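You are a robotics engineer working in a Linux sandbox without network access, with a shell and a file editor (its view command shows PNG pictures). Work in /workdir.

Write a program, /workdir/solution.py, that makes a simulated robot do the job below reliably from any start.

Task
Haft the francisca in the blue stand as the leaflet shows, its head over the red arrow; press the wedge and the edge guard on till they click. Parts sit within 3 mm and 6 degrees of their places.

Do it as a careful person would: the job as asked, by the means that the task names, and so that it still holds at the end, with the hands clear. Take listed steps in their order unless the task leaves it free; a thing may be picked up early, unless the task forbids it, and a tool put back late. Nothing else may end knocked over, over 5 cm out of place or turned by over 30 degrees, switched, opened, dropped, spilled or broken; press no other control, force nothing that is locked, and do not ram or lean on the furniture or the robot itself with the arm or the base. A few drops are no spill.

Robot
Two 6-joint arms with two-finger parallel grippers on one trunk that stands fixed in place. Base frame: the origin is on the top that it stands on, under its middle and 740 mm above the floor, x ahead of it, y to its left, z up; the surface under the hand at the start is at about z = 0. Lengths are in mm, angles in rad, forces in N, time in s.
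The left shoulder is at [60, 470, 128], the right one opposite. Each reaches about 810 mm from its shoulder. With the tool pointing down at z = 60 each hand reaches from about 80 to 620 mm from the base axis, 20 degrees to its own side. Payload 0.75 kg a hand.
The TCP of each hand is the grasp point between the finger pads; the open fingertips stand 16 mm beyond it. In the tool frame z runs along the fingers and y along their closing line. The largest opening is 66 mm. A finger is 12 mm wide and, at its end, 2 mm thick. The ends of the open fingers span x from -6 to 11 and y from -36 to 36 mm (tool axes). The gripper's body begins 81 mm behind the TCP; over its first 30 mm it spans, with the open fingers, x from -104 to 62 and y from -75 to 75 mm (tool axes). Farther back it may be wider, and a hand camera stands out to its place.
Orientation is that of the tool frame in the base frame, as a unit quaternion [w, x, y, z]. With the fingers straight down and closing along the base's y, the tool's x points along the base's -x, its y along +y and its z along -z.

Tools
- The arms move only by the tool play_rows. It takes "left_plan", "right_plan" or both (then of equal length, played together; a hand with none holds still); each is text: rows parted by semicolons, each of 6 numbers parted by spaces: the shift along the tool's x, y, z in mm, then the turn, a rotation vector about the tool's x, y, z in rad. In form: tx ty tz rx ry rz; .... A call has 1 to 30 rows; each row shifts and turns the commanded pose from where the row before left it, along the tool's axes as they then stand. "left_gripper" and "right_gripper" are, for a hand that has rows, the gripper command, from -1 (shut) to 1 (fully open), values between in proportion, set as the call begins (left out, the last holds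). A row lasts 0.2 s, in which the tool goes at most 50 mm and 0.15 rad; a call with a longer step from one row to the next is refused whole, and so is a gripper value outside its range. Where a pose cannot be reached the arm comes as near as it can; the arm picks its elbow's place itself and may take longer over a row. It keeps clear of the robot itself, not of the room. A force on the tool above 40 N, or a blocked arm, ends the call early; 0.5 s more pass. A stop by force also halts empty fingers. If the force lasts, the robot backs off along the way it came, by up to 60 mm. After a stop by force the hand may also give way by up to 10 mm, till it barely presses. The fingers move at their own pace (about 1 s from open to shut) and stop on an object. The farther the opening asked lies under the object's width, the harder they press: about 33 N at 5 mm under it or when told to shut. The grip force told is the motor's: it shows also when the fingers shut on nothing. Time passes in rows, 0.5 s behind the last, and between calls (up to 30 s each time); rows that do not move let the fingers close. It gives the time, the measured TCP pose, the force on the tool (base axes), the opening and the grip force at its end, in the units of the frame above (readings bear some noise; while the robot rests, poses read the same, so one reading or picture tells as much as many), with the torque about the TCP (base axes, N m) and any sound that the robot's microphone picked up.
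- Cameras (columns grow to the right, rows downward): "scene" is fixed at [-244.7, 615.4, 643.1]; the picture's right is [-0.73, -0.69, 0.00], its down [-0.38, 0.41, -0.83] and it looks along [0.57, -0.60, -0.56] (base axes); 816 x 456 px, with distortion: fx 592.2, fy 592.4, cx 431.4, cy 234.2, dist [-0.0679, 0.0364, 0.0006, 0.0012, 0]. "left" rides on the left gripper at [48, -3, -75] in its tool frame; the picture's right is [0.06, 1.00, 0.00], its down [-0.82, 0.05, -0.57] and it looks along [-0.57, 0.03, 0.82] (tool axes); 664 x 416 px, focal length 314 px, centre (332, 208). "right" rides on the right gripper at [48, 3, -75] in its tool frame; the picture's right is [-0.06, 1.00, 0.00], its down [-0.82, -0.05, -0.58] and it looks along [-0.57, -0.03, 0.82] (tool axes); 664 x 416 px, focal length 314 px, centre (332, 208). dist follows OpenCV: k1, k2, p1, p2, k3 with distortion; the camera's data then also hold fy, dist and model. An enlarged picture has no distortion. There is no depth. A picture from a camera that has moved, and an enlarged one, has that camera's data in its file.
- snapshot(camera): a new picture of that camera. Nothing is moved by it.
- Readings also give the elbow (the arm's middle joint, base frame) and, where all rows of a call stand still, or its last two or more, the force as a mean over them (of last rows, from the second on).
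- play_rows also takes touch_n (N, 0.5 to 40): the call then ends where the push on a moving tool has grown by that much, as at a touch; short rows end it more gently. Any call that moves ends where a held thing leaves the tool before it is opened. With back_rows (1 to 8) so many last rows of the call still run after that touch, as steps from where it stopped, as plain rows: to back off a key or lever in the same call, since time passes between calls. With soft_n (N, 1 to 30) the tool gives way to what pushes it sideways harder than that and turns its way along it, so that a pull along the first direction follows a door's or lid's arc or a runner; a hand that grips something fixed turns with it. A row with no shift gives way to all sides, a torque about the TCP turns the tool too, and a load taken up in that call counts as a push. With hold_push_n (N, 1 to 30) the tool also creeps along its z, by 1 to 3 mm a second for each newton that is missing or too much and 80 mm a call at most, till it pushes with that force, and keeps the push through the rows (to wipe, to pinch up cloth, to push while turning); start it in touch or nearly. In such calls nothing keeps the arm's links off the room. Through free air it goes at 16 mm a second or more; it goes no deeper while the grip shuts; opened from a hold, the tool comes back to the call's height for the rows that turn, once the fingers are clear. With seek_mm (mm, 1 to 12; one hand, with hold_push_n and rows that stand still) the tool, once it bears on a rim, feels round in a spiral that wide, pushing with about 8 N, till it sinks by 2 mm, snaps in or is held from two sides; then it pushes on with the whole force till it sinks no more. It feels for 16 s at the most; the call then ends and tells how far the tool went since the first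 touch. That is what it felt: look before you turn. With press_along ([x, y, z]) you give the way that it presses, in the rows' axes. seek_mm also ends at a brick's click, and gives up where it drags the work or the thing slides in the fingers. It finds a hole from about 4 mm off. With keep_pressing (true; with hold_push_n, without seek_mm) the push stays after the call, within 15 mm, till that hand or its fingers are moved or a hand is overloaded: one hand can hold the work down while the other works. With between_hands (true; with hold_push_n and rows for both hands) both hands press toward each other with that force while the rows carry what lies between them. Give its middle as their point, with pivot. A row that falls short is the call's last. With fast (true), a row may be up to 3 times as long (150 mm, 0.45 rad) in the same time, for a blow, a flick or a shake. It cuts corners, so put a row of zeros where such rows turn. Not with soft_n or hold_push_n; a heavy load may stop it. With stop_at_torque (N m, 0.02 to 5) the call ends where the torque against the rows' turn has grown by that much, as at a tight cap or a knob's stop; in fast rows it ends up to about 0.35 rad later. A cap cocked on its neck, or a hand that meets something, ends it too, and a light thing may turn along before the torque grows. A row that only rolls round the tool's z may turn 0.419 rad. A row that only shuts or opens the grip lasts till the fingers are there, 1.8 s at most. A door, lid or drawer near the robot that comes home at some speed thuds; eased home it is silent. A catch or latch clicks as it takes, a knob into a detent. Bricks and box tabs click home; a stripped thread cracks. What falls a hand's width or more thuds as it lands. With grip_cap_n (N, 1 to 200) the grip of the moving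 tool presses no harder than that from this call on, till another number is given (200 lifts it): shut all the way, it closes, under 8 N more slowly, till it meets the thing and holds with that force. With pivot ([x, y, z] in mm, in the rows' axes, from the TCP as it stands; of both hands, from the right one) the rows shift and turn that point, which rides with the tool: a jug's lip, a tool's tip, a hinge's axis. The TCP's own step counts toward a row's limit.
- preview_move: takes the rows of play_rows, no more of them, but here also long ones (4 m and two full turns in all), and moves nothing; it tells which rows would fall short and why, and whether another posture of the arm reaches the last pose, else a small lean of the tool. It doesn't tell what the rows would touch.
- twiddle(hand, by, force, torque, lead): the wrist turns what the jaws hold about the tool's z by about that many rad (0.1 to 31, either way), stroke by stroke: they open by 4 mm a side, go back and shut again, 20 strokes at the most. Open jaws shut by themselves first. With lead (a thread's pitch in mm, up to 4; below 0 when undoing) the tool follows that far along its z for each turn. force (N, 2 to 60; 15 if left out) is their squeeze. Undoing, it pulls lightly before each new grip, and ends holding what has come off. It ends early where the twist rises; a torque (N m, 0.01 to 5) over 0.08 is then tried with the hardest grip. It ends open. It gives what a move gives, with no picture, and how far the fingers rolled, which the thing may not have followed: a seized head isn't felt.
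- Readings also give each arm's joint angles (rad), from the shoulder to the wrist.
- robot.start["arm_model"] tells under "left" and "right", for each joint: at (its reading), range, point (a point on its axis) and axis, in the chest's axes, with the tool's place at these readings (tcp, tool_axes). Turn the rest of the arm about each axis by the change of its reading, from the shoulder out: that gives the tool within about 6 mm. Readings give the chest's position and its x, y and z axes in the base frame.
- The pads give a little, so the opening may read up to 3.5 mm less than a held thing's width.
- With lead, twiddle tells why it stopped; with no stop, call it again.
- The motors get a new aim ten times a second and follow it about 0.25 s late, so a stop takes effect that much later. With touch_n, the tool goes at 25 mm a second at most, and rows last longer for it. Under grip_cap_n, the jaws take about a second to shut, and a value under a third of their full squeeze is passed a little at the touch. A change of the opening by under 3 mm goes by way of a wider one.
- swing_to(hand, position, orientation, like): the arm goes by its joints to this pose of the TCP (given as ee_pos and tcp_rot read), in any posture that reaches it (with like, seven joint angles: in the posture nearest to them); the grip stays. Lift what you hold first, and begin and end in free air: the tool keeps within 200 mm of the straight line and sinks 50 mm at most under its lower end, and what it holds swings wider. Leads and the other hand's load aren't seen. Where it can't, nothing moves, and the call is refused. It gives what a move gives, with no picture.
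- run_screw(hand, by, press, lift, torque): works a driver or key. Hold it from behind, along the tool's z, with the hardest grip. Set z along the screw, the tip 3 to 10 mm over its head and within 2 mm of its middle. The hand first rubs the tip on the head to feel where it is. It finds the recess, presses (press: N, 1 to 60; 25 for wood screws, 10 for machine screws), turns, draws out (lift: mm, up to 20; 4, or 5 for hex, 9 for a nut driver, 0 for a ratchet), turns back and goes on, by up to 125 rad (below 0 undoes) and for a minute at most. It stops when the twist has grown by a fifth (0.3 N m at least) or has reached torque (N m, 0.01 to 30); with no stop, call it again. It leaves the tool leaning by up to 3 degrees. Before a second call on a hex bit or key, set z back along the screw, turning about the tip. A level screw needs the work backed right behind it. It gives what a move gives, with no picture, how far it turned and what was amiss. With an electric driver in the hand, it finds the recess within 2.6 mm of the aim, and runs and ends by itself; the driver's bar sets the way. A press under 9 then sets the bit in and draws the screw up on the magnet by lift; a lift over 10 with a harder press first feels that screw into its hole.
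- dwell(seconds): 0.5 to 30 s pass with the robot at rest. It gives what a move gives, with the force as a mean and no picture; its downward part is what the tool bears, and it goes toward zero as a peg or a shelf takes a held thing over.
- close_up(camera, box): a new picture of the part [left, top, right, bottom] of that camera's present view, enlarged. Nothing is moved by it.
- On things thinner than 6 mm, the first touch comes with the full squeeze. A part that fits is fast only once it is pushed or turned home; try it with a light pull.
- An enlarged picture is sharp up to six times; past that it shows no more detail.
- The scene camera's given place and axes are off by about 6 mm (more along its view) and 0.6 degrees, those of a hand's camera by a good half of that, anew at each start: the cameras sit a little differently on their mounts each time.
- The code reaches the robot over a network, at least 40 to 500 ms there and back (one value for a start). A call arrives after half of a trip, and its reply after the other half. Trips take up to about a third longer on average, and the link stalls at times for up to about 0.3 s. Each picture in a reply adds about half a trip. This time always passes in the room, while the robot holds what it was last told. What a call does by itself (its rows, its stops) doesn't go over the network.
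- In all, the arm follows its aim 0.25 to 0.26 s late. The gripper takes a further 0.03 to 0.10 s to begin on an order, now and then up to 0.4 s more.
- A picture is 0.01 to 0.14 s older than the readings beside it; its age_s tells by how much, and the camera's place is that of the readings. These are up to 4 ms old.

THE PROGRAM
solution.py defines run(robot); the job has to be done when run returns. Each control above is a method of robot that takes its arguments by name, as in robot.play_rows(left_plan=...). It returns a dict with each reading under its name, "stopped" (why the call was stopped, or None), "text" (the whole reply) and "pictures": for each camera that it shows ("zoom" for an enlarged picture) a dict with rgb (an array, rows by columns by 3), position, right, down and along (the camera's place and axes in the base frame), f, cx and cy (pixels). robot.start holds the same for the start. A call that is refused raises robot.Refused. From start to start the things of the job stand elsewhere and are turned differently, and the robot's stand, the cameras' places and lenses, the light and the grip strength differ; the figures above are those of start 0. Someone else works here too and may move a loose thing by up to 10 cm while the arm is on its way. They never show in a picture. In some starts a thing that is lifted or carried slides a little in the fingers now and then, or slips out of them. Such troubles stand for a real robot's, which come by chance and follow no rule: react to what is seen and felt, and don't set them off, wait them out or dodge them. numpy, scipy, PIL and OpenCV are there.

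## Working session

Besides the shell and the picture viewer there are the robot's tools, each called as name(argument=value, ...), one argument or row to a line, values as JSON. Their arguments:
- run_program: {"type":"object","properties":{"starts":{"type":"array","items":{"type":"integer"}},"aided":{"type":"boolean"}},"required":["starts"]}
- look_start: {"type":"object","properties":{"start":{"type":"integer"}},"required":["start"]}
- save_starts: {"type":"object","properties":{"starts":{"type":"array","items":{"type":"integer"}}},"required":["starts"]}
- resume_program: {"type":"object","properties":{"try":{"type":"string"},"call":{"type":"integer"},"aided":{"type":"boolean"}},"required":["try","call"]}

Start 0 reads:
clock: 0.0
left_ee_pos: [340.1, 95.5, 248.9]
left_tcp_rot: [-0.007, 0.004, 1.0, 0.01]
left_force: [0.5, -0.5, -0.2]
left_moment: [-0.01, 0.01, 0.0]
left_gripper_width: 66.0
left_grasp_force: 0.0
left_joint angles: [0.929, 0.44, 0.0, 0.88, 0.002, 1.847, 0.922]
left_elbow: [170.1, 325.3, 374.1]
right_ee_pos: [358.7, -212.0, 188.6]
right_tcp_rot: [-0.009, -0.003, 1.0, -0.007]
right_force: [-0.4, -0.4, 0.5]
right_moment: [-0.03, -0.01, 0.04]
right_gripper_width: 66.1
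right_grasp_force: 0.0
right_joint angles: [0.712, 0.14, 0.0, 1.527, 0.002, 1.497, 0.705]
right_elbow: [136.1, -402.8, 419.6]
chest position: [0.0, -0.2, 128.0]
chest axes: [[1.0, -0.0002, 0.0], [0.0002, 1.0, 0.0], [0.0, 0.0, 1.0]]
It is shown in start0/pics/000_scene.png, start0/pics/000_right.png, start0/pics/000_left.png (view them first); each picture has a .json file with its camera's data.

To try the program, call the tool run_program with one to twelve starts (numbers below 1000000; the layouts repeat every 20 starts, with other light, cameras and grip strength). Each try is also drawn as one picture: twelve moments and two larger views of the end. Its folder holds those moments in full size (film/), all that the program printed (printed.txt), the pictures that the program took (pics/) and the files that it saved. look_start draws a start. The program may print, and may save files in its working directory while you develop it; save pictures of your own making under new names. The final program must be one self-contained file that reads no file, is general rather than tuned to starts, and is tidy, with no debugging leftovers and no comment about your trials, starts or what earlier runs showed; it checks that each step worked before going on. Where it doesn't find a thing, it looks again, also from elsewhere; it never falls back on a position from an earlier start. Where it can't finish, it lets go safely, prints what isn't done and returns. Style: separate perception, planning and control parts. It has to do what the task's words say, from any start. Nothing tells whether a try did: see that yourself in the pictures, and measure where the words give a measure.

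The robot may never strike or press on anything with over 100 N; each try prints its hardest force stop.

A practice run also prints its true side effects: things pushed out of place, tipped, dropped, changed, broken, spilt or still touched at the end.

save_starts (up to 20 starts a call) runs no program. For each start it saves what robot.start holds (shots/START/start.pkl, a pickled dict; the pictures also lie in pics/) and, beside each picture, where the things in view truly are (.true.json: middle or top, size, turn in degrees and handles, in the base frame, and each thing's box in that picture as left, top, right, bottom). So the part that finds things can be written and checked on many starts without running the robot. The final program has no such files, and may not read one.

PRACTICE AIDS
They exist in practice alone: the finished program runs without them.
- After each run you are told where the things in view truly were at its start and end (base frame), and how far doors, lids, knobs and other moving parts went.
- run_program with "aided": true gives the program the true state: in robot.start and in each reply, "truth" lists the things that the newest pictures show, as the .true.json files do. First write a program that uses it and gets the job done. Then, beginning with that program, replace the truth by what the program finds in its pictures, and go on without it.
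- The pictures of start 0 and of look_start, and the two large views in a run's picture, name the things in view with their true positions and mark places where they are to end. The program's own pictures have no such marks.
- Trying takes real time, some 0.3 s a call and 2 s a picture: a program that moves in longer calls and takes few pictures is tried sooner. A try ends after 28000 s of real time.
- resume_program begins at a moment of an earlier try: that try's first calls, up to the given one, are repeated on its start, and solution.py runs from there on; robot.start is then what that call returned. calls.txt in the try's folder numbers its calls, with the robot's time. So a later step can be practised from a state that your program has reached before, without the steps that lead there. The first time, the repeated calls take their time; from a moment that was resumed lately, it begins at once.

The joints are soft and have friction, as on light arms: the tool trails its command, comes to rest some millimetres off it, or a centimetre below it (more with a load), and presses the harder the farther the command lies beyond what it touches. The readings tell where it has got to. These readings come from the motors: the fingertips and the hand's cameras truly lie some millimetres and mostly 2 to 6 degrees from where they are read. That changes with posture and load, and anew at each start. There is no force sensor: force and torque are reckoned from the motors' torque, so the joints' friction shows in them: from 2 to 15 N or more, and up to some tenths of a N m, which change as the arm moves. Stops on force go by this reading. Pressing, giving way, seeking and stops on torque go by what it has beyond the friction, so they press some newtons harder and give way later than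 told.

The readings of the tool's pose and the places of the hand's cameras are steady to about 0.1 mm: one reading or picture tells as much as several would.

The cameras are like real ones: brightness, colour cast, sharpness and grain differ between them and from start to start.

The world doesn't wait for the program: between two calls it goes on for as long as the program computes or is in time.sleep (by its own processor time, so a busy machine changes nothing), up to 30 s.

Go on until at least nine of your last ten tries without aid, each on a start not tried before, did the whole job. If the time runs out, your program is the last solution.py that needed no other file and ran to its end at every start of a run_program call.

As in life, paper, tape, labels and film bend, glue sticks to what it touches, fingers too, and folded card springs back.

```bash
cd /workdir; ls -laR . | head -50; cat start0/pics/*.json; nproc; python3 -c "import cv2, scipy, numpy; print(cv2.__version__, scipy.__version__, numpy.__version__)"
```

```text
.:
total 16
drwxr-xr-x  4 agent agent 4096 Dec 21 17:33 .
drwxr-xr-x 22 root  root  4096 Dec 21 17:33 ..
drwxr-xr-x  2 agent agent 4096 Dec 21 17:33 pics
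drwxr-xr-x  3 agent agent 4096 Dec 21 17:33 start0

./pics:
total 8
drwxr-xr-x 2 agent agent 4096 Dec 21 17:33 .
drwxr-xr-x 4 agent agent 4096 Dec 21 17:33 ..

./start0:
total 12
drwxr-xr-x 3 agent agent 4096 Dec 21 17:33 .
drwxr-xr-x 4 agent agent 4096 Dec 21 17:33 ..
drwxr-xr-x 2 agent agent 4096 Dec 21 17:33 pics

./start0/pics:
total 1140
drwxr-xr-x 2 agent agent   4096 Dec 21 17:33 .
drwxr-xr-x 3 agent agent   4096 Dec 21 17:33 ..
-rw-r--r-- 1 agent agent    193 Jan  1  1970 000_left.json
-rw-r--r-- 1 agent agent 316822 Jan  1  1970 000_left.png
-rw-r--r-- 1 agent agent    198 Jan  1  1970 000_right.json
-rw-r--r-- 1 agent agent 293694 Jan  1  1970 000_right.png
-rw-r--r-- 1 agent agent    274 Jan  1  1970 000_scene.json
-rw-r--r-- 1 agent agent 531403 Jan  1  1970 000_scene.png
{"position": [293.3, 90.3, 324.4], "right": [-0.0528, 0.9984, 0.0195], "down": [0.8254, 0.0327, 0.5636], "along": [0.562, 0.0458, -0.8258], "f": 314.0, "cx": 332.0, "cy": 208.0, "age_s": 0.048}{"position": [312.7, -208.3, 264.4], "right": [0.0538, 0.9984, -0.0144], "down": [0.8268, -0.0365, 0.5612], "along": [0.5599, -0.0421, -0.8275], "f": 314.0, "cx": 332.0, "cy": 208.0, "age_s": 0.049}{"position": [-244.7, 615.4, 643.1], "right": [-0.7285, -0.6851, 0.0], "down": [-0.3846, 0.409, -0.8275], "along": [0.5669, -0.6028, -0.5614], "f": 592.2, "cx": 431.4, "cy": 234.2, "fy": 592.4, "dist": [-0.0679, 0.0364, 0.0006, 0.0012, 0], "model": "radial", "age_s": 0.056}2
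4.12.0 1.16.1 2.3.5
```

View /workdir/start0/pics/000_scene.png

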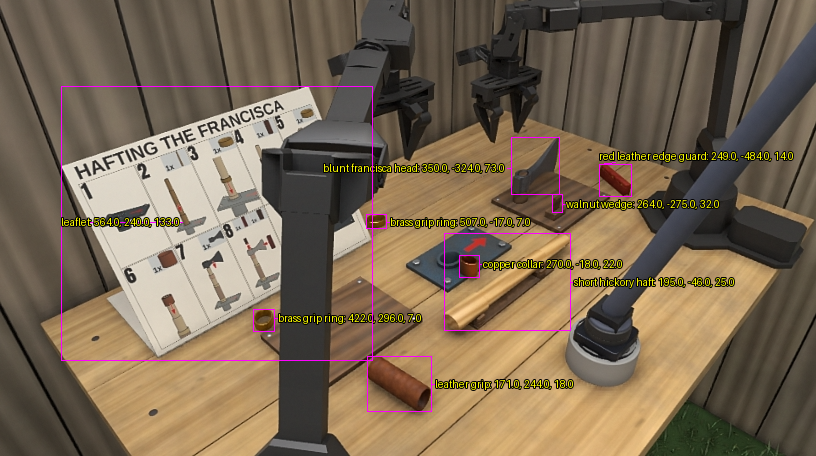

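View /workdir/start0/pics/000_right.png

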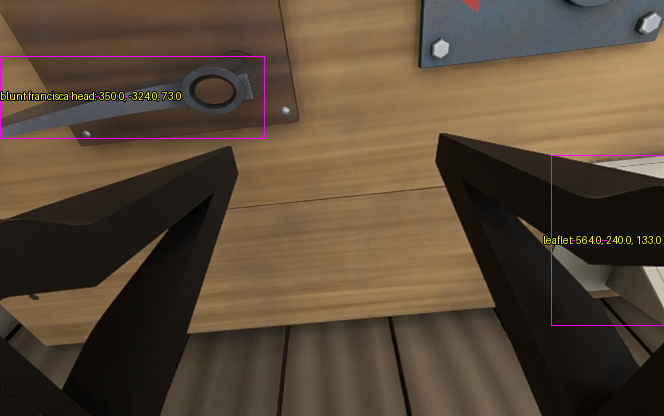

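View /workdir/start0/pics/000_left.png

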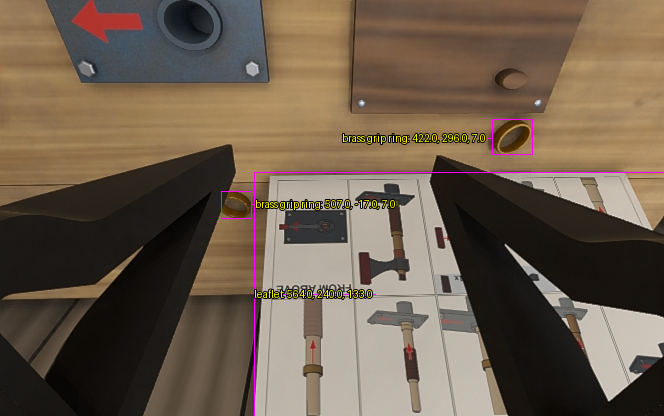

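save_starts(
  starts=[0,1,2,3,4,5,6,7,8,9,10,11,12,13,14,15,16,17,18,19],
)

```text
shots/0: start.pkl, pics/000_scene.true.json, pics/000_right.true.json, pics/000_left.true.json
shots/1: start.pkl, pics/000_scene.true.json, pics/000_right.true.json, pics/000_left.true.json
shots/2: start.pkl, pics/000_scene.true.json, pics/000_right.true.json, pics/000_left.true.json
shots/3: start.pkl, pics/000_scene.true.json, pics/000_right.true.json, pics/000_left.true.json
shots/4: start.pkl, pics/000_scene.true.json, pics/000_right.true.json, pics/000_left.true.json
shots/5: start.pkl, pics/000_scene.true.json, pics/000_right.true.json, pics/000_left.true.json
shots/6: start.pkl, pics/000_scene.true.json, pics/000_right.true.json, pics/000_left.true.json
shots/7: start.pkl, pics/000_scene.true.json, pics/000_right.true.json, pics/000_left.true.json
shots/8: start.pkl, pics/000_scene.true.json, pics/000_right.true.json, pics/000_left.true.json
shots/9: start.pkl, pics/000_scene.true.json, pics/000_right.true.json, pics/000_left.true.json
shots/10: start.pkl, pics/000_scene.true.json, pics/000_right.true.json, pics/000_left.true.json
shots/11: start.pkl, pics/000_scene.true.json, pics/000_right.true.json, pics/000_left.true.json
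shots/12: start.pkl, pics/000_scene.true.json, pics/000_right.true.json, pics/000_left.true.json
shots/13: start.pkl, pics/000_scene.true.json, pics/000_right.true.json, pics/000_left.true.json
shots/14: start.pkl, pics/000_scene.true.json, pics/000_right.true.json, pics/000_left.true.json
shots/15: start.pkl, pics/000_scene.true.json, pics/000_right.true.json, pics/000_left.true.json
shots/16: start.pkl, pics/000_scene.true.json, pics/000_right.true.json, pics/000_left.true.json
shots/17: start.pkl, pics/000_scene.true.json, pics/000_right.true.json, pics/000_left.true.json
shots/18: start.pkl, pics/000_scene.true.json, pics/000_right.true.json, pics/000_left.true.json
shots/19: start.pkl, pics/000_scene.true.json, pics/000_right.true.json, pics/000_left.true.json
```

```bash
cd /workdir; ls shots/0 shots/0/pics; cat shots/0/pics/*.true.json; python3 -c "
import pickle
d=pickle.load(open('shots/0/start.pkl','rb'))
for k,v in d.items():
    if k=='pictures':
        for c,p in v.items(): print(c,{a:(b if a!='rgb' else b.shape) for a,b in p.items()})
    else: print(k,repr(v))
"
```

```text
shots/0:
pics
start.pkl

shots/0/pics:
000_left.json
000_left.png
000_left.true.json
000_right.json
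000_right.png
000_right.true.json
000_scene.json
000_scene.png
000_scene.true.json
{"time_s": 0.0, "things": [{"name": "short hickory haft", "centre": [195.0, -46.0, 25.0], "size": [36.0, 27.0, 312.0], "yaw": 0.0, "tilt": 90, "foot_top_z": [9.0, 42.0]}, {"name": "brass grip ring", "centre": [507.0, -17.0, 7.0], "size": [38.0, 30.0, 14.0], "yaw": -117.0, "tilt": 0, "foot_top_z": [0.0, 14.0], "box": [221, 191, 251, 218]}, {"name": "leather grip", "centre": [171.0, 244.0, 18.0], "size": [38.0, 30.0, 90.0], "yaw": 95.0, "tilt": 90, "foot_top_z": [-5.0, 41.0]}, {"name": "brass grip ring", "centre": [422.0, 296.0, 7.0], "size": [38.0, 30.0, 14.0], "yaw": 140.0, "tilt": 0, "foot_top_z": [0.0, 14.0], "box": [492, 119, 532, 154]}, {"name": "copper collar", "centre": [270.0, -18.0, 22.0], "size": [34.0, 25.0, 28.0], "yaw": 14.0, "tilt": 0, "foot_top_z": [8.0, 36.0]}, {"name": "blunt francisca head", "centre": [350.0, -324.0, 73.0], "size": [82.0, 28.0, 145.0], "yaw": 91.0, "tilt": 91, "foot_top_z": [31.0, 116.0]}, {"name": "walnut wedge", "centre": [264.0, -275.0, 32.0], "size": [20.0, 7.0, 43.0], "yaw": -90.0, "tilt": 1, "foot_top_z": [10.0, 53.0]}, {"name": "red leather edge guard", "centre": [249.0, -484.0, 14.0], "size": [98.0, 15.0, 28.0], "yaw": -28.0, "tilt": 0, "foot_top_z": [0.0, 28.0]}, {"name": "leaflet", "centre": [564.0, 240.0, 133.0], "size": [420.0, 193.0, 265.0], "yaw": -90.0, "tilt": 0, "foot_top_z": [0.0, 265.0], "box": [254, 172, 664, 416]}]}{"time_s": 0.0, "things": [{"name": "short hickory haft", "centre": [195.0, -46.0, 25.0], "size": [36.0, 27.0, 312.0], "yaw": 0.0, "tilt": 90, "foot_top_z": [9.0, 42.0]}, {"name": "brass grip ring", "centre": [507.0, -17.0, 7.0], "size": [38.0, 30.0, 14.0], "yaw": -117.0, "tilt": 0, "foot_top_z": [0.0, 14.0]}, {"name": "leather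 grip", "centre": [171.0, 244.0, 18.0], "size": [38.0, 30.0, 90.0], "yaw": 95.0, "tilt": 90, "foot_top_z": [-5.0, 41.0]}, {"name": "brass grip ring", "centre": [422.0, 296.0, 7.0], "size": [38.0, 30.0, 14.0], "yaw": 140.0, "tilt": 0, "foot_top_z": [0.0, 14.0]}, {"name": "copper collar", "centre": [270.0, -18.0, 22.0], "size": [34.0, 25.0, 28.0], "yaw": 14.0, "tilt": 0, "foot_top_z": [8.0, 36.0]}, {"name": "blunt francisca head", "centre": [350.0, -324.0, 73.0], "size": [82.0, 28.0, 145.0], "yaw": 91.0, "tilt": 91, "foot_top_z": [31.0, 116.0], "box": [0, 56, 264, 138]}, {"name": "walnut wedge", "centre": [264.0, -275.0, 32.0], "size": [20.0, 7.0, 43.0], "yaw": -90.0, "tilt": 1, "foot_top_z": [10.0, 53.0]}, {"name": "red leather edge guard", "centre": [249.0, -484.0, 14.0], "size": [98.0, 15.0, 28.0], "yaw": -28.0, "tilt": 0, "foot_top_z": [0.0, 28.0]}, {"name": "leaflet", "centre": [564.0, 240.0, 133.0], "size": [420.0, 193.0, 265.0], "yaw": -90.0, "tilt": 0, "foot_top_z": [0.0, 265.0], "box": [551, 155, 664, 325]}]}{"time_s": 0.0, "things": [{"name": "short hickory haft", "centre": [195.0, -46.0, 25.0], "size": [36.0, 27.0, 312.0], "yaw": 0.0, "tilt": 90, "foot_top_z": [9.0, 42.0], "box": [444, 233, 570, 330]}, {"name": "brass grip ring", "centre": [507.0, -17.0, 7.0], "size": [38.0, 30.0, 14.0], "yaw": -117.0, "tilt": 0, "foot_top_z": [0.0, 14.0], "box": [366, 214, 386, 228]}, {"name": "leather grip", "centre": [171.0, 244.0, 18.0], "size": [38.0, 30.0, 90.0], "yaw": 95.0, "tilt": 90, "foot_top_z": [-5.0, 41.0], "box": [367, 356, 431, 411]}, {"name": "brass grip ring", "centre": [422.0, 296.0, 7.0], "size": [38.0, 30.0, 14.0], "yaw": 140.0, "tilt": 0, "foot_top_z": [0.0, 14.0], "box": [253, 309, 274, 331]}, {"name": "copper collar", "centre": [270.0, -18.0, 22.0], "size":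 [34.0, 25.0, 28.0], "yaw": 14.0, "tilt": 0, "foot_top_z": [8.0, 36.0], "box": [459, 255, 479, 277]}, {"name": "blunt francisca head", "centre": [350.0, -324.0, 73.0], "size": [82.0, 28.0, 145.0], "yaw": 91.0, "tilt": 91, "foot_top_z": [31.0, 116.0], "box": [511, 137, 559, 194]}, {"name": "walnut wedge", "centre": [264.0, -275.0, 32.0], "size": [20.0, 7.0, 43.0], "yaw": -90.0, "tilt": 1, "foot_top_z": [10.0, 53.0], "box": [552, 194, 562, 212]}, {"name": "red leather edge guard", "centre": [249.0, -484.0, 14.0], "size": [98.0, 15.0, 28.0], "yaw": -28.0, "tilt": 0, "foot_top_z": [0.0, 28.0], "box": [599, 164, 631, 196]}, {"name": "leaflet", "centre": [564.0, 240.0, 133.0], "size": [420.0, 193.0, 265.0], "yaw": -90.0, "tilt": 0, "foot_top_z": [0.0, 265.0], "box": [61, 86, 372, 360]}]}stopped None
text 'clock: 0.0\nleft_ee_pos: [340.1, 95.5, 248.9]\nleft_tcp_rot: [-0.007, 0.004, 1.0, 0.01]\nleft_force: [0.5, -0.5, -0.2]\nleft_moment: [-0.01, 0.01, 0.0]\nleft_gripper_width: 66.0\nleft_grasp_force: 0.0\nleft_joint angles: [0.929, 0.44, 0.0, 0.88, 0.002, 1.847, 0.922]\nleft_elbow: [170.1, 325.3, 374.1]\nright_ee_pos: [358.7, -212.0, 188.6]\nright_tcp_rot: [-0.009, -0.003, 1.0, -0.007]\nright_force: [-0.4, -0.4, 0.5]\nright_moment: [-0.03, -0.01, 0.04]\nright_gripper_width: 66.1\nright_grasp_force: 0.0\nright_joint angles: [0.712, 0.14, 0.0, 1.527, 0.002, 1.497, 0.705]\nright_elbow: [136.1, -402.8, 419.6]\nchest position: [0.0, -0.2, 128.0]\nchest axes: [[1.0, -0.0002, 0.0], [0.0002, 1.0, 0.0], [0.0, 0.0, 1.0]]'
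clock 0.0
left_ee_pos [340.1, 95.5, 248.9]
left_tcp_rot [-0.007, 0.004, 1.0, 0.01]
left_force [0.5, -0.5, -0.2]
left_moment [-0.01, 0.01, 0.0]
left_gripper_width 66.0
left_grasp_force 0.0
left_joint angles [0.929, 0.44, 0.0, 0.88, 0.002, 1.847, 0.922]
left_elbow [170.1, 325.3, 374.1]
right_ee_pos [358.7, -212.0, 188.6]
right_tcp_rot [-0.009, -0.003, 1.0, -0.007]
right_force [-0.4, -0.4, 0.5]
right_moment [-0.03, -0.01, 0.04]
right_gripper_width 66.1
right_grasp_force 0.0
right_joint angles [0.712, 0.14, 0.0, 1.527, 0.002, 1.497, 0.705]
right_elbow [136.1, -402.8, 419.6]
chest position [0.0, -0.2, 128.0]
chest axes [[1.0, -0.0002, 0.0], [0.0002, 1.0, 0.0], [0.0, 0.0, 1.0]]
scene {'position': array([-244.7,  615.4,  643.1]), 'right': array([-0.7285, -0.6851,  0.    ]), 'down': array([-0.3846,  0.409 , -0.8275]), 'along': array([ 0.5669, -0.6028, -0.5614]), 'f': 592.2, 'cx': 431.4, 'cy': 234.2, 'fy': 592.4, 'dist': array([-0.0679,  0.0364,  0.0006,  0.0012,  0.    ]), 'model': 'radial', 'age_s': 0.056, 'rgb': (456, 816, 3)}
right {'position': array([ 312.7, -208.3,  264.4]), 'right': array([ 0.0538,  0.9984, -0.0144]), 'down': array([ 0.8268, -0.0365,  0.5612]), 'along': array([ 0.5599, -0.0421, -0.8275]), 'f': 314.0, 'cx': 332.0, 'cy': 208.0, 'age_s': 0.049, 'rgb': (416, 664, 3)}
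left {'position': array([293.3,  90.3, 324.4]), 'right': array([-0.0528,  0.9984,  0.0195]), 'down': array([0.8254, 0.0327, 0.5636]), 'along': array([ 0.562 ,  0.0458, -0.8258]), 'f': 314.0, 'cx': 332.0, 'cy': 208.0, 'age_s': 0.048, 'rgb': (416, 664, 3)}
arm_model {'left': {'at': [0.92799, 0.44052, 0.0, 0.87895, 0.00087, 1.84638, 0.92118], 'range': [[-3.05433, 3.05433], [-1.81514, 1.22173], [0.0, 0.0], [0.03491, 3.10669], [-3.05433, 3.05433], [-1.8326, 2.19911], [-3.05433, 3.05433]], 'point': [[60.0, 470.0, -48.0], [60.0, 470.0, 0.0], [60.0, 470.0, 0.0], [169.0, 324.5, 246.0], [285.1, 169.5, 295.8], [343.1, 91.9, 320.6], [341.6, 93.9, 215.9]], 'axis': [[0.0, 0.0, -1.0], [0.8004, 0.5994, 0.0], [0.0, 0.0, 0.0], [0.8004, 0.5994, 0.0], [-0.5806, 0.7752, -0.2488], [0.8005, 0.5993, -0.0009], [0.0152, -0.0189, 0.9997]], 'slides': [False, False, False, False, False, False, False], 'tcp': [340.2, 95.7, 121.0], 'tool_axes': [[-0.9999, 0.006, 0.0145], [0.0063, 0.9998, 0.0188], [-0.0144, 0.0189, -0.9997]]}, 'right': {'at': [0.71192, 0.13893, 0.0, 1.52681, 0.00157, 1.49802, 0.70494], 'range': [[-3.05433, 3.05433], [-1.81514, 1.22173], [0.0, 0.0], [0.03491, 3.10669], [-3.05433, 3.05433], [-1.8326, 2.19911], [-3.05433, 3.05433]], 'point': [[60.0, -470.0, -48.0], [60.0, -470.0, 0.0], [60.0, -470.0, 0.0], [136.1, -404.3, 288.9], [286.9, -274.3, 269.9], [362.2, -209.2, 260.4], [360.4, -210.6, 155.7]], 'axis': [[0.0, 0.0, 1.0], [-0.6532, 0.7572, 0.0], [0.0, 0.0, 0.0], [-0.6532, 0.7572, 0.0], [0.7537, 0.6503, -0.0949], [-0.6531, 0.7572, 0.0015], [-0.0178, -0.0133, -0.9998]], 'slides': [False, False, False, False, False, False, False], 'tcp': [358.8, -211.9, 60.7], 'tool_axes': [[-0.9998, -0.0059, 0.0171], [-0.0061, 0.9999, -0.0132], [-0.017, -0.0133, -0.9998]]}}
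```

```bash
cd /workdir; python3 -c "
import json,pickle
for s in range(20):
    d=pickle.load(open(f'shots/{s}/start.pkl','rb'))
    t=json.load(open(f'shots/{s}/pics/000_scene.true.json'))
    print(s,d['left_ee_pos'],d['right_ee_pos'],d['pictures']['scene']['position'], d['chest position'])
    for x in t['things']: print('   ',x['name'],x['centre'],x['size'],x['yaw'],x['tilt'],x['foot_top_z'], 'box' in x)
"
python3 -c "
from PIL import Image
for k in range(0,20,4):
    W=Image.new('RGB',(816*2,456*2))
    for i in range(4):
        W.paste(Image.open(f'/workdir/shots/{k+i}/pics/000_scene.png'),(816*(i%2),456*(i//2)))
    W.save(f'/workdir/pics/sc{k}.png')
"
```

```text
0 [340.1, 95.5, 248.9] [358.7, -212.0, 188.6] [-244.7  615.4  643.1] [0.0, -0.2, 128.0]
    short hickory haft [195.0, -46.0, 25.0] [36.0, 27.0, 312.0] 0.0 90 [9.0, 42.0] True
    brass grip ring [507.0, -17.0, 7.0] [38.0, 30.0, 14.0] -117.0 0 [0.0, 14.0] True
    leather grip [171.0, 244.0, 18.0] [38.0, 30.0, 90.0] 95.0 90 [-5.0, 41.0] True
    brass grip ring [422.0, 296.0, 7.0] [38.0, 30.0, 14.0] 140.0 0 [0.0, 14.0] True
    copper collar [270.0, -18.0, 22.0] [34.0, 25.0, 28.0] 14.0 0 [8.0, 36.0] True
    blunt francisca head [350.0, -324.0, 73.0] [82.0, 28.0, 145.0] 91.0 91 [31.0, 116.0] True
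    walnut wedge [264.0, -275.0, 32.0] [20.0, 7.0, 43.0] -90.0 1 [10.0, 53.0] True
    red leather edge guard [249.0, -484.0, 14.0] [98.0, 15.0, 28.0] -28.0 0 [0.0, 28.0] True
    leaflet [564.0, 240.0, 133.0] [420.0, 193.0, 265.0] -90.0 0 [0.0, 265.0] True
1 [381.2, 234.2, 211.1] [273.6, -87.8, 187.9] [132.7 791.1 700.2] [-0.0, -0.0, 127.7]
    short hickory haft [245.0, 4.0, 25.0] [36.0, 27.0, 312.0] 0.0 90 [9.0, 42.0] True
    brass grip ring [486.0, 27.0, 7.0] [38.0, 30.0, 14.0] 13.0 0 [0.0, 14.0] True
    leather grip [311.0, 241.0, 55.0] [38.0, 30.0, 90.0] -40.0 0 [10.0, 100.0] True
    brass grip ring [473.0, 345.0, 7.0] [38.0, 30.0, 14.0] 144.0 0 [0.0, 14.0] True
    copper collar [417.0, 129.0, 14.0] [34.0, 25.0, 28.0] 43.0 0 [0.0, 28.0] True
    blunt francisca head [400.0, -274.0, 73.0] [82.0, 28.0, 145.0] 91.0 91 [31.0, 116.0] True
    walnut wedge [315.0, -225.0, 32.0] [20.0, 7.0, 43.0] -90.0 1 [10.0, 53.0] False
    red leather edge guard [442.0, -46.0, 19.0] [98.0, 15.0, 28.0] -24.0 6 [0.0, 38.0] True
    leaflet [614.0, 290.0, 133.0] [420.0, 193.0, 265.0] -90.0 0 [0.0, 265.0] True
2 [287.1, 208.1, 281.2] [274.6, -84.3, 188.2] [-346.7 -517.4  612.2] [-0.1, 0.0, 127.9]
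    short hickory haft [195.0, 54.0, 25.0] [36.0, 27.0, 312.0] 0.0 90 [9.0, 42.0] True
    brass grip ring [213.0, 253.0, 7.0] [38.0, 30.0, 14.0] 121.0 0 [0.0, 14.0] True
    leather grip [319.0, 168.0, 19.0] [38.0, 30.0, 90.0] -33.0 84 [-3.0, 41.0] True
    brass grip ring [254.0, 89.0, 12.0] [38.0, 30.0, 14.0] -11.0 17 [-1.0, 25.0] True
    copper collar [267.0, 36.0, 22.0] [34.0, 25.0, 28.0] 34.0 0 [8.0, 36.0] True
    blunt francisca head [350.0, -224.0, 73.0] [82.0, 28.0, 145.0] 91.0 91 [31.0, 116.0] True
    walnut wedge [265.0, -175.0, 32.0] [20.0, 7.0, 43.0] -90.0 1 [10.0, 53.0] True
    red leather edge guard [147.0, -265.0, 14.0] [98.0, 15.0, 28.0] 86.0 0 [0.0, 28.0] True
    leaflet [517.0, 294.0, 133.0] [420.0, 193.0, 265.0] -93.0 0 [0.0, 265.0] True
3 [346.6, 65.2, 221.1] [297.0, -191.3, 263.3] [-239.9 -434.6  894.6] [0.0, 0.1, 128.2]
    short hickory haft [145.0, -46.0, 25.0] [36.0, 27.0, 312.0] 0.0 90 [9.0, 42.0] True
    brass grip ring [404.0, -132.0, 7.0] [38.0, 30.0, 14.0] -31.0 0 [0.0, 14.0] True
    leather grip [355.0, -48.0, 45.0] [38.0, 30.0, 90.0] 3.0 0 [0.0, 90.0] True
    brass grip ring [123.0, 197.0, 7.0] [38.0, 30.0, 14.0] 158.0 0 [0.0, 14.0] True
    copper collar [58.0, 182.0, 14.0] [34.0, 25.0, 28.0] 43.0 0 [0.0, 28.0] True
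    blunt francisca head [300.0, -324.0, 73.0] [82.0, 28.0, 145.0] 91.0 91 [31.0, 116.0] True
    walnut wedge [214.0, -275.0, 32.0] [20.0, 7.0, 43.0] -90.0 1 [10.0, 53.0] True
    red leather edge guard [97.0, -302.0, 14.0] [98.0, 15.0, 28.0] -6.0 0 [0.0, 28.0] True
    leaflet [469.0, 259.0, 133.0] [420.0, 193.0, 265.0] -87.0 0 [0.0, 265.0] True
4 [346.5, 59.4, 186.3] [356.4, -217.0, 226.8] [-567.5  812.6  817.7] [-0.1, 0.1, 128.1]
    short hickory haft [145.0, 4.0, 25.0] [36.0, 27.0, 312.0] 0.0 90 [9.0, 42.0] True
    brass grip ring [367.0, -36.0, 7.0] [38.0, 30.0, 14.0] -82.0 0 [0.0, 14.0] True
    leather grip [448.0, 18.0, 45.0] [38.0, 30.0, 90.0] -118.0 0 [0.0, 90.0] True
    brass grip ring [353.0, 249.0, 14.0] [38.0, 30.0, 14.0] -84.0 31 [-1.0, 28.0] False
    copper collar [356.0, -93.0, 14.0] [34.0, 25.0, 28.0] 52.0 0 [0.0, 28.0] True
    blunt francisca head [300.0, -274.0, 73.0] [82.0, 28.0, 145.0] 91.0 91 [31.0, 116.0] True
    walnut wedge [214.0, -225.0, 32.0] [20.0, 7.0, 43.0] -90.0 1 [10.0, 53.0] True
    red leather edge guard [240.0, -391.0, 22.0] [98.0, 15.0, 28.0] 68.0 9 [0.0, 43.0] True
    leaflet [490.0, 281.0, 133.0] [420.0, 193.0, 265.0] -90.0 0 [0.0, 265.0] True
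5 [367.7, 197.0, 188.9] [332.6, -113.5, 220.3] [-240.8 -483.8  750.4] [-0.0, 0.1, 128.1]
    short hickory haft [245.0, 4.0, 25.0] [36.0, 27.0, 312.0] 0.0 90 [9.0, 42.0] True
    brass grip ring [220.0, 201.0, 7.0] [38.0, 30.0, 14.0] 168.0 0 [0.0, 14.0] True
    leather grip [518.0, 18.0, 45.0] [38.0, 30.0, 90.0] -123.0 0 [0.0, 90.0] True
    brass grip ring [462.0, 155.0, 7.0] [38.0, 30.0, 14.0] -82.0 0 [0.0, 14.0] True
    copper collar [366.0, 436.0, 14.0] [34.0, 25.0, 28.0] 147.0 0 [0.0, 28.0] True
    blunt francisca head [400.0, -274.0, 73.0] [82.0, 28.0, 145.0] 91.0 91 [31.0, 116.0] True
    walnut wedge [314.0, -225.0, 32.0] [20.0, 7.0, 43.0] -90.0 1 [10.0, 53.0] True
    red leather edge guard [233.0, -374.0, 14.0] [98.0, 15.0, 28.0] 90.0 0 [0.0, 28.0] True
    leaflet [595.0, 277.0, 133.0] [420.0, 193.0, 265.0] -90.0 0 [0.0, 265.0] True
6 [343.5, 73.9, 186.7] [328.0, -259.1, 283.4] [-244.9  785.8  643. ] [0.1, 0.0, 128.1]
    short hickory haft [195.0, -46.0, 25.0] [36.0, 27.0, 312.0] 0.0 90 [9.0, 42.0] True
    brass grip ring [322.0, -76.0, 15.0] [38.0, 30.0, 14.0] 121.0 0 [8.0, 22.0] True
    leather grip [428.0, 16.0, 15.0] [38.0, 30.0, 90.0] 99.0 90 [-4.0, 33.0] True
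    brass grip ring [268.0, 78.0, 7.0] [38.0, 30.0, 14.0] 1.0 0 [0.0, 14.0] True
    copper collar [63.0, 89.0, 14.0] [34.0, 25.0, 28.0] 4.0 0 [0.0, 28.0] True
    blunt francisca head [350.0, -324.0, 73.0] [82.0, 28.0, 145.0] 91.0 91 [31.0, 116.0] True
    walnut wedge [264.0, -275.0, 32.0] [20.0, 7.0, 43.0] -90.0 1 [10.0, 53.0] True
    red leather edge guard [483.0, -117.0, 14.0] [98.0, 15.0, 28.0] -74.0 0 [0.0, 28.0] True
    leaflet [545.0, 307.0, 133.0] [420.0, 193.0, 265.0] -95.0 0 [0.0, 265.0] True
7 [343.9, 74.5, 186.6] [350.0, -226.9, 216.2] [-339.8  586.6  679.2] [-0.1, -0.0, 128.0]
    short hickory haft [95.0, -46.0, 25.0] [36.0, 27.0, 312.0] 0.0 90 [9.0, 42.0] True
    brass grip ring [88.0, 324.0, 7.0] [38.0, 30.0, 14.0] -33.0 0 [0.0, 14.0] True
    leather grip [63.0, 252.0, 45.0] [38.0, 30.0, 90.0] -164.0 0 [0.0, 90.0] True
    brass grip ring [213.0, 202.0, 17.0] [38.0, 30.0, 14.0] 115.0 0 [10.0, 24.0] True
    copper collar [238.0, -89.0, 22.0] [34.0, 25.0, 28.0] 146.0 0 [8.0, 36.0] True
    blunt francisca head [250.0, -324.0, 73.0] [82.0, 28.0, 145.0] 91.0 91 [31.0, 116.0] True
    walnut wedge [164.0, -275.0, 32.0] [20.0, 7.0, 43.0] -90.0 1 [10.0, 53.0] True
    red leather edge guard [204.0, -207.0, 14.0] [98.0, 15.0, 28.0] 6.0 0 [0.0, 28.0] True
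    leaflet [410.0, 190.0, 133.0] [420.0, 193.0, 265.0] -97.0 0 [0.0, 265.0] True
8 [371.3, 190.9, 188.6] [318.8, -150.3, 257.5] [-199.8 -618.7  782.9] [-0.1, -0.0, 127.8]
    short hickory haft [95.0, -46.0, 25.0] [36.0, 27.0, 312.0] 0.0 90 [9.0, 42.0] True
    brass grip ring [323.0, 224.0, 7.0] [38.0, 30.0, 14.0] 153.0 0 [0.0, 14.0] True
    leather grip [318.0, 12.0, 45.0] [38.0, 30.0, 90.0] -129.0 0 [0.0, 90.0] True
    brass grip ring [87.0, 236.0, 7.0] [38.0, 30.0, 14.0] -142.0 0 [0.0, 14.0] True
    copper collar [155.0, 358.0, 14.0] [34.0, 25.0, 28.0] -13.0 0 [0.0, 28.0] True
    blunt francisca head [250.0, -324.0, 73.0] [82.0, 28.0, 145.0] 91.0 91 [31.0, 116.0] True
    walnut wedge [164.0, -275.0, 32.0] [20.0, 7.0, 43.0] -90.0 1 [10.0, 53.0] True
    red leather edge guard [338.0, -93.0, 14.0] [98.0, 15.0, 28.0] 105.0 0 [0.0, 28.0] True
    leaflet [464.0, 240.0, 133.0] [420.0, 193.0, 265.0] -90.0 0 [0.0, 265.0] True
9 [307.5, 175.3, 287.7] [394.8, -471.3, 202.0] [-339.   732.5  672.1] [-0.2, 0.1, 128.0]
    short hickory haft [145.0, 4.0, 25.0] [36.0, 27.0, 312.0] 0.0 90 [9.0, 42.0] True
    brass grip ring [368.0, 162.0, 7.0] [38.0, 30.0, 14.0] 30.0 0 [0.0, 14.0] True
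    leather grip [37.0, 220.0, 45.0] [38.0, 30.0, 90.0] -42.0 0 [0.0, 90.0] True
    brass grip ring [263.0, -36.0, 15.0] [38.0, 30.0, 14.0] 12.0 0 [8.0, 22.0] True
    copper collar [205.0, 140.0, 14.0] [34.0, 25.0, 28.0] 179.0 0 [0.0, 28.0] True
    blunt francisca head [300.0, -274.0, 73.0] [82.0, 28.0, 145.0] 91.0 91 [31.0, 116.0] True
    walnut wedge [215.0, -225.0, 32.0] [20.0, 7.0, 43.0] -90.0 1 [10.0, 53.0] True
    red leather edge guard [156.0, -341.0, 21.0] [98.0, 15.0, 28.0] -127.0 11 [0.0, 41.0] True
    leaflet [514.0, 290.0, 133.0] [420.0, 193.0, 265.0] -90.0 0 [0.0, 265.0] True
10 [320.1, 151.3, 253.0] [267.7, -104.5, 188.3] [-770.7  669.9  814.9] [-0.1, -0.1, 127.8]
    short hickory haft [95.0, -46.0, 25.0] [36.0, 27.0, 312.0] 0.0 90 [9.0, 42.0] True
    brass grip ring [167.0, 85.0, 7.0] [38.0, 30.0, 14.0] -40.0 0 [0.0, 14.0] True
    leather grip [187.0, 313.0, 55.0] [38.0, 30.0, 90.0] -174.0 0 [10.0, 100.0] True
    brass grip ring [229.0, 177.0, 17.0] [38.0, 30.0, 14.0] -141.0 0 [10.0, 24.0] True
    copper collar [228.0, 55.0, 18.0] [34.0, 25.0, 28.0] -80.0 16 [-1.0, 37.0] True
    blunt francisca head [250.0, -324.0, 73.0] [82.0, 28.0, 145.0] 91.0 91 [31.0, 116.0] True
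    walnut wedge [164.0, -275.0, 32.0] [20.0, 7.0, 43.0] -90.0 1 [10.0, 53.0] True
    red leather edge guard [196.0, -126.0, 22.0] [98.0, 15.0, 28.0] -127.0 0 [8.0, 36.0] True
    leaflet [407.0, 303.0, 133.0] [420.0, 193.0, 265.0] -80.0 0 [0.0, 265.0] True
11 [335.2, 110.8, 236.8] [269.9, -98.9, 252.3] [-407.2 -525.1  416.7] [-0.1, 0.2, 127.8]
    short hickory haft [195.0, 54.0, 25.0] [36.0, 27.0, 312.0] 0.0 90 [9.0, 42.0] True
    brass grip ring [382.0, 276.0, 17.0] [38.0, 30.0, 14.0] 21.0 0 [10.0, 24.0] True
    leather grip [229.0, 102.0, 36.0] [38.0, 30.0, 90.0] 83.0 58 [-3.0, 76.0] True
    brass grip ring [481.0, 66.0, 7.0] [38.0, 30.0, 14.0] 80.0 0 [0.0, 14.0] True
    copper collar [399.0, -66.0, 14.0] [34.0, 25.0, 28.0] 162.0 0 [0.0, 28.0] True
    blunt francisca head [350.0, -224.0, 73.0] [82.0, 28.0, 145.0] 91.0 91 [31.0, 116.0] True
    walnut wedge [265.0, -175.0, 32.0] [20.0, 7.0, 43.0] -90.0 1 [10.0, 53.0] True
    red leather edge guard [89.0, 1.0, 14.0] [98.0, 15.0, 28.0] -106.0 0 [0.0, 28.0] True
    leaflet [564.0, 340.0, 133.0] [420.0, 193.0, 265.0] -90.0 0 [0.0, 265.0] True
12 [366.5, 308.8, 276.6] [344.6, -63.0, 186.7] [-143.5 -496.   841.4] [-0.1, 0.0, 127.9]
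    short hickory haft [145.0, 4.0, 25.0] [36.0, 27.0, 312.0] 0.0 90 [9.0, 42.0] True
    brass grip ring [334.0, 117.0, 7.0] [38.0, 30.0, 14.0] -2.0 0 [0.0, 14.0] True
    leather grip [381.0, 242.0, 37.0] [38.0, 30.0, 90.0] 81.0 56 [-4.0, 78.0] True
    brass grip ring [55.0, 97.0, 7.0] [38.0, 30.0, 14.0] -20.0 0 [0.0, 14.0] True
    copper collar [158.0, 209.0, 14.0] [34.0, 25.0, 28.0] 59.0 0 [0.0, 28.0] True
    blunt francisca head [300.0, -274.0, 73.0] [82.0, 28.0, 145.0] 91.0 91 [31.0, 116.0] True
    walnut wedge [214.0, -225.0, 32.0] [20.0, 7.0, 43.0] -90.0 1 [10.0, 53.0] True
    red leather edge guard [377.0, -67.0, 14.0] [98.0, 15.0, 28.0] -100.0 0 [0.0, 28.0] True
    leaflet [496.0, 347.0, 133.0] [420.0, 193.0, 265.0] -89.0 0 [0.0, 265.0] True
13 [305.2, 179.4, 292.0] [388.3, -148.2, 187.7] [-264.4 -504.9  705.8] [0.0, 0.1, 128.1]
    short hickory haft [195.0, -46.0, 25.0] [36.0, 27.0, 312.0] 0.0 90 [9.0, 42.0] True
    brass grip ring [330.0, -128.0, 15.0] [38.0, 30.0, 14.0] -112.0 0 [8.0, 22.0] True
    leather grip [429.0, 65.0, 15.0] [38.0, 30.0, 90.0] -164.0 90 [-4.0, 33.0] True
    brass grip ring [261.0, 112.0, 14.0] [38.0, 30.0, 14.0] -63.0 25 [-2.0, 30.0] True
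    copper collar [278.0, 399.0, 14.0] [34.0, 25.0, 28.0] 101.0 0 [0.0, 28.0] True
    blunt francisca head [350.0, -324.0, 73.0] [82.0, 28.0, 145.0] 91.0 91 [31.0, 116.0] True
    walnut wedge [264.0, -275.0, 32.0] [20.0, 7.0, 43.0] -90.0 1 [10.0, 53.0] True
    red leather edge guard [135.0, -229.0, 14.0] [98.0, 15.0, 28.0] 106.0 0 [0.0, 28.0] True
    leaflet [541.0, 230.0, 133.0] [420.0, 193.0, 265.0] -86.0 0 [0.0, 265.0] True
14 [342.8, 78.9, 208.7] [328.3, -259.7, 276.8] [-400.1  888.9  787.7] [-0.1, -0.0, 128.3]
    short hickory haft [245.0, -46.0, 25.0] [36.0, 27.0, 312.0] 0.0 90 [9.0, 42.0] True
    brass grip ring [191.0, 198.0, 7.0] [38.0, 30.0, 14.0] -63.0 0 [0.0, 14.0] True
    leather grip [474.0, 0.0, 45.0] [38.0, 30.0, 90.0] -58.0 0 [0.0, 90.0] True
    brass grip ring [358.0, 381.0, 7.0] [38.0, 30.0, 14.0] -45.0 0 [0.0, 14.0] True
    copper collar [494.0, -95.0, 14.0] [34.0, 25.0, 28.0] 24.0 0 [0.0, 28.0] True
    blunt francisca head [400.0, -324.0, 73.0] [82.0, 28.0, 145.0] 91.0 91 [31.0, 116.0] True
    walnut wedge [314.0, -275.0, 32.0] [20.0, 7.0, 43.0] -90.0 1 [10.0, 53.0] True
    red leather edge guard [374.0, -192.0, 14.0] [98.0, 15.0, 28.0] 174.0 0 [0.0, 28.0] True
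    leaflet [597.0, 252.0, 133.0] [420.0, 193.0, 265.0] -88.0 0 [0.0, 265.0] True
15 [317.3, 155.9, 239.5] [276.9, -76.4, 234.6] [-433.   980.   554.3] [0.0, 0.1, 127.9]
    short hickory haft [145.0, 54.0, 25.0] [36.0, 27.0, 312.0] 0.0 90 [9.0, 42.0] True
    brass grip ring [12.0, 293.0, 7.0] [38.0, 30.0, 14.0] 109.0 0 [0.0, 14.0] True
    leather grip [307.0, 72.0, 53.0] [38.0, 30.0, 90.0] 50.0 0 [8.0, 98.0] True
    brass grip ring [316.0, 174.0, 7.0] [38.0, 30.0, 14.0] 97.0 0 [0.0, 14.0] False
    copper collar [204.0, 95.0, 19.0] [34.0, 25.0, 28.0] -142.0 22 [-2.0, 39.0] True
    blunt francisca head [300.0, -224.0, 73.0] [82.0, 28.0, 145.0] 91.0 91 [31.0, 116.0] True
    walnut wedge [215.0, -175.0, 32.0] [20.0, 7.0, 43.0] -90.0 1 [10.0, 53.0] True
    red leather edge guard [420.0, -78.0, 14.0] [98.0, 15.0, 28.0] -65.0 0 [0.0, 28.0] True
    leaflet [481.0, 216.0, 133.0] [420.0, 193.0, 265.0] -86.0 0 [0.0, 265.0] True
16 [337.6, 101.7, 226.5] [289.2, -204.8, 306.8] [-263.  1010.4  801.1] [0.0, -0.1, 127.9]
    short hickory haft [95.0, -46.0, 25.0] [36.0, 27.0, 312.0] 0.0 90 [9.0, 42.0] True
    brass grip ring [318.0, -5.0, 7.0] [38.0, 30.0, 14.0] 105.0 0 [0.0, 14.0] True
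    leather grip [196.0, 389.0, 15.0] [38.0, 30.0, 90.0] 174.0 90 [-4.0, 33.0] True
    brass grip ring [172.0, 64.0, 7.0] [38.0, 30.0, 14.0] 58.0 0 [0.0, 14.0] True
    copper collar [136.0, -117.0, 12.0] [34.0, 25.0, 28.0] -88.0 90 [-3.0, 28.0] True
    blunt francisca head [250.0, -324.0, 73.0] [82.0, 28.0, 145.0] 91.0 91 [31.0, 116.0] True
    walnut wedge [164.0, -275.0, 32.0] [20.0, 7.0, 43.0] -90.0 1 [10.0, 53.0] True
    red leather edge guard [397.0, -88.0, 14.0] [98.0, 15.0, 28.0] -66.0 0 [0.0, 28.0] False
    leaflet [430.0, 292.0, 133.0] [420.0, 193.0, 265.0] -81.0 0 [0.0, 265.0] True
17 [339.8, 242.6, 189.5] [341.8, -76.9, 186.8] [-231.4  838.3  691.7] [-0.0, 0.0, 127.9]
    short hickory haft [195.0, 54.0, 25.0] [36.0, 27.0, 312.0] 0.0 90 [9.0, 42.0] True
    brass grip ring [85.0, 136.0, 7.0] [38.0, 30.0, 14.0] 163.0 0 [0.0, 14.0] True
    leather grip [471.0, 25.0, 45.0] [38.0, 30.0, 90.0] -91.0 0 [0.0, 90.0] True
    brass grip ring [310.0, 297.0, 17.0] [38.0, 30.0, 14.0] -62.0 0 [10.0, 24.0] True
    copper collar [83.0, 245.0, 14.0] [34.0, 25.0, 28.0] -19.0 0 [0.0, 28.0] True
    blunt francisca head [350.0, -224.0, 73.0] [82.0, 28.0, 145.0] 91.0 91 [31.0, 116.0] True
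    walnut wedge [265.0, -175.0, 32.0] [20.0, 7.0, 43.0] -90.0 1 [10.0, 53.0] True
    red leather edge guard [157.0, -257.0, 14.0] [98.0, 15.0, 28.0] 134.0 0 [0.0, 28.0] True
    leaflet [542.0, 405.0, 133.0] [420.0, 193.0, 265.0] -91.0 0 [0.0, 265.0] True
18 [316.5, 156.9, 239.8] [270.4, -97.3, 188.4] [-144.5  402.2  940.6] [0.2, 0.0, 128.1]
    short hickory haft [195.0, 4.0, 25.0] [36.0, 27.0, 312.0] 0.0 90 [9.0, 42.0] True
    brass grip ring [332.0, 358.0, 17.0] [38.0, 30.0, 14.0] -122.0 0 [10.0, 24.0] False
    leather grip [339.0, 140.0, 24.0] [38.0, 30.0, 90.0] 13.0 82 [-5.0, 53.0] True
    brass grip ring [84.0, 237.0, 7.0] [38.0, 30.0, 14.0] -70.0 0 [0.0, 14.0] True
    copper collar [374.0, 176.0, 24.0] [34.0, 25.0, 28.0] -147.0 0 [10.0, 38.0] True
    blunt francisca head [350.0, -274.0, 73.0] [82.0, 28.0, 145.0] 91.0 91 [31.0, 116.0] True
    walnut wedge [264.0, -225.0, 32.0] [20.0, 7.0, 43.0] -90.0 1 [10.0, 53.0] True
    red leather edge guard [338.0, -455.0, 14.0] [98.0, 15.0, 28.0] 177.0 0 [0.0, 28.0] True
    leaflet [554.0, 250.0, 133.0] [420.0, 193.0, 265.0] -90.0 0 [0.0, 265.0] True
19 [306.0, 178.2, 279.9] [343.7, -66.3, 186.6] [-238.7 -465.9  745.1] [0.1, -0.1, 128.0]
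    short hickory haft [245.0, 54.0, 25.0] [36.0, 27.0, 312.0] 0.0 90 [9.0, 42.0] True
    brass grip ring [529.0, -10.0, 7.0] [38.0, 30.0, 14.0] 50.0 0 [0.0, 14.0] True
    leather grip [322.0, 231.0, 55.0] [38.0, 30.0, 90.0] -155.0 0 [10.0, 100.0] True
    brass grip ring [139.0, 289.0, 7.0] [38.0, 30.0, 14.0] -80.0 0 [0.0, 14.0] True
    copper collar [187.0, 113.0, 14.0] [34.0, 25.0, 28.0] 95.0 0 [0.0, 28.0] True
    blunt francisca head [400.0, -224.0, 73.0] [82.0, 28.0, 145.0] 91.0 91 [31.0, 116.0] True
    walnut wedge [315.0, -175.0, 32.0] [20.0, 7.0, 43.0] -90.0 1 [10.0, 53.0] True
    red leather edge guard [246.0, -295.0, 8.0] [98.0, 15.0, 28.0] 113.0 90 [0.0, 15.0] True
    leaflet [546.0, 380.0, 133.0] [420.0, 193.0, 265.0] -92.0 0 [0.0, 265.0] True
```

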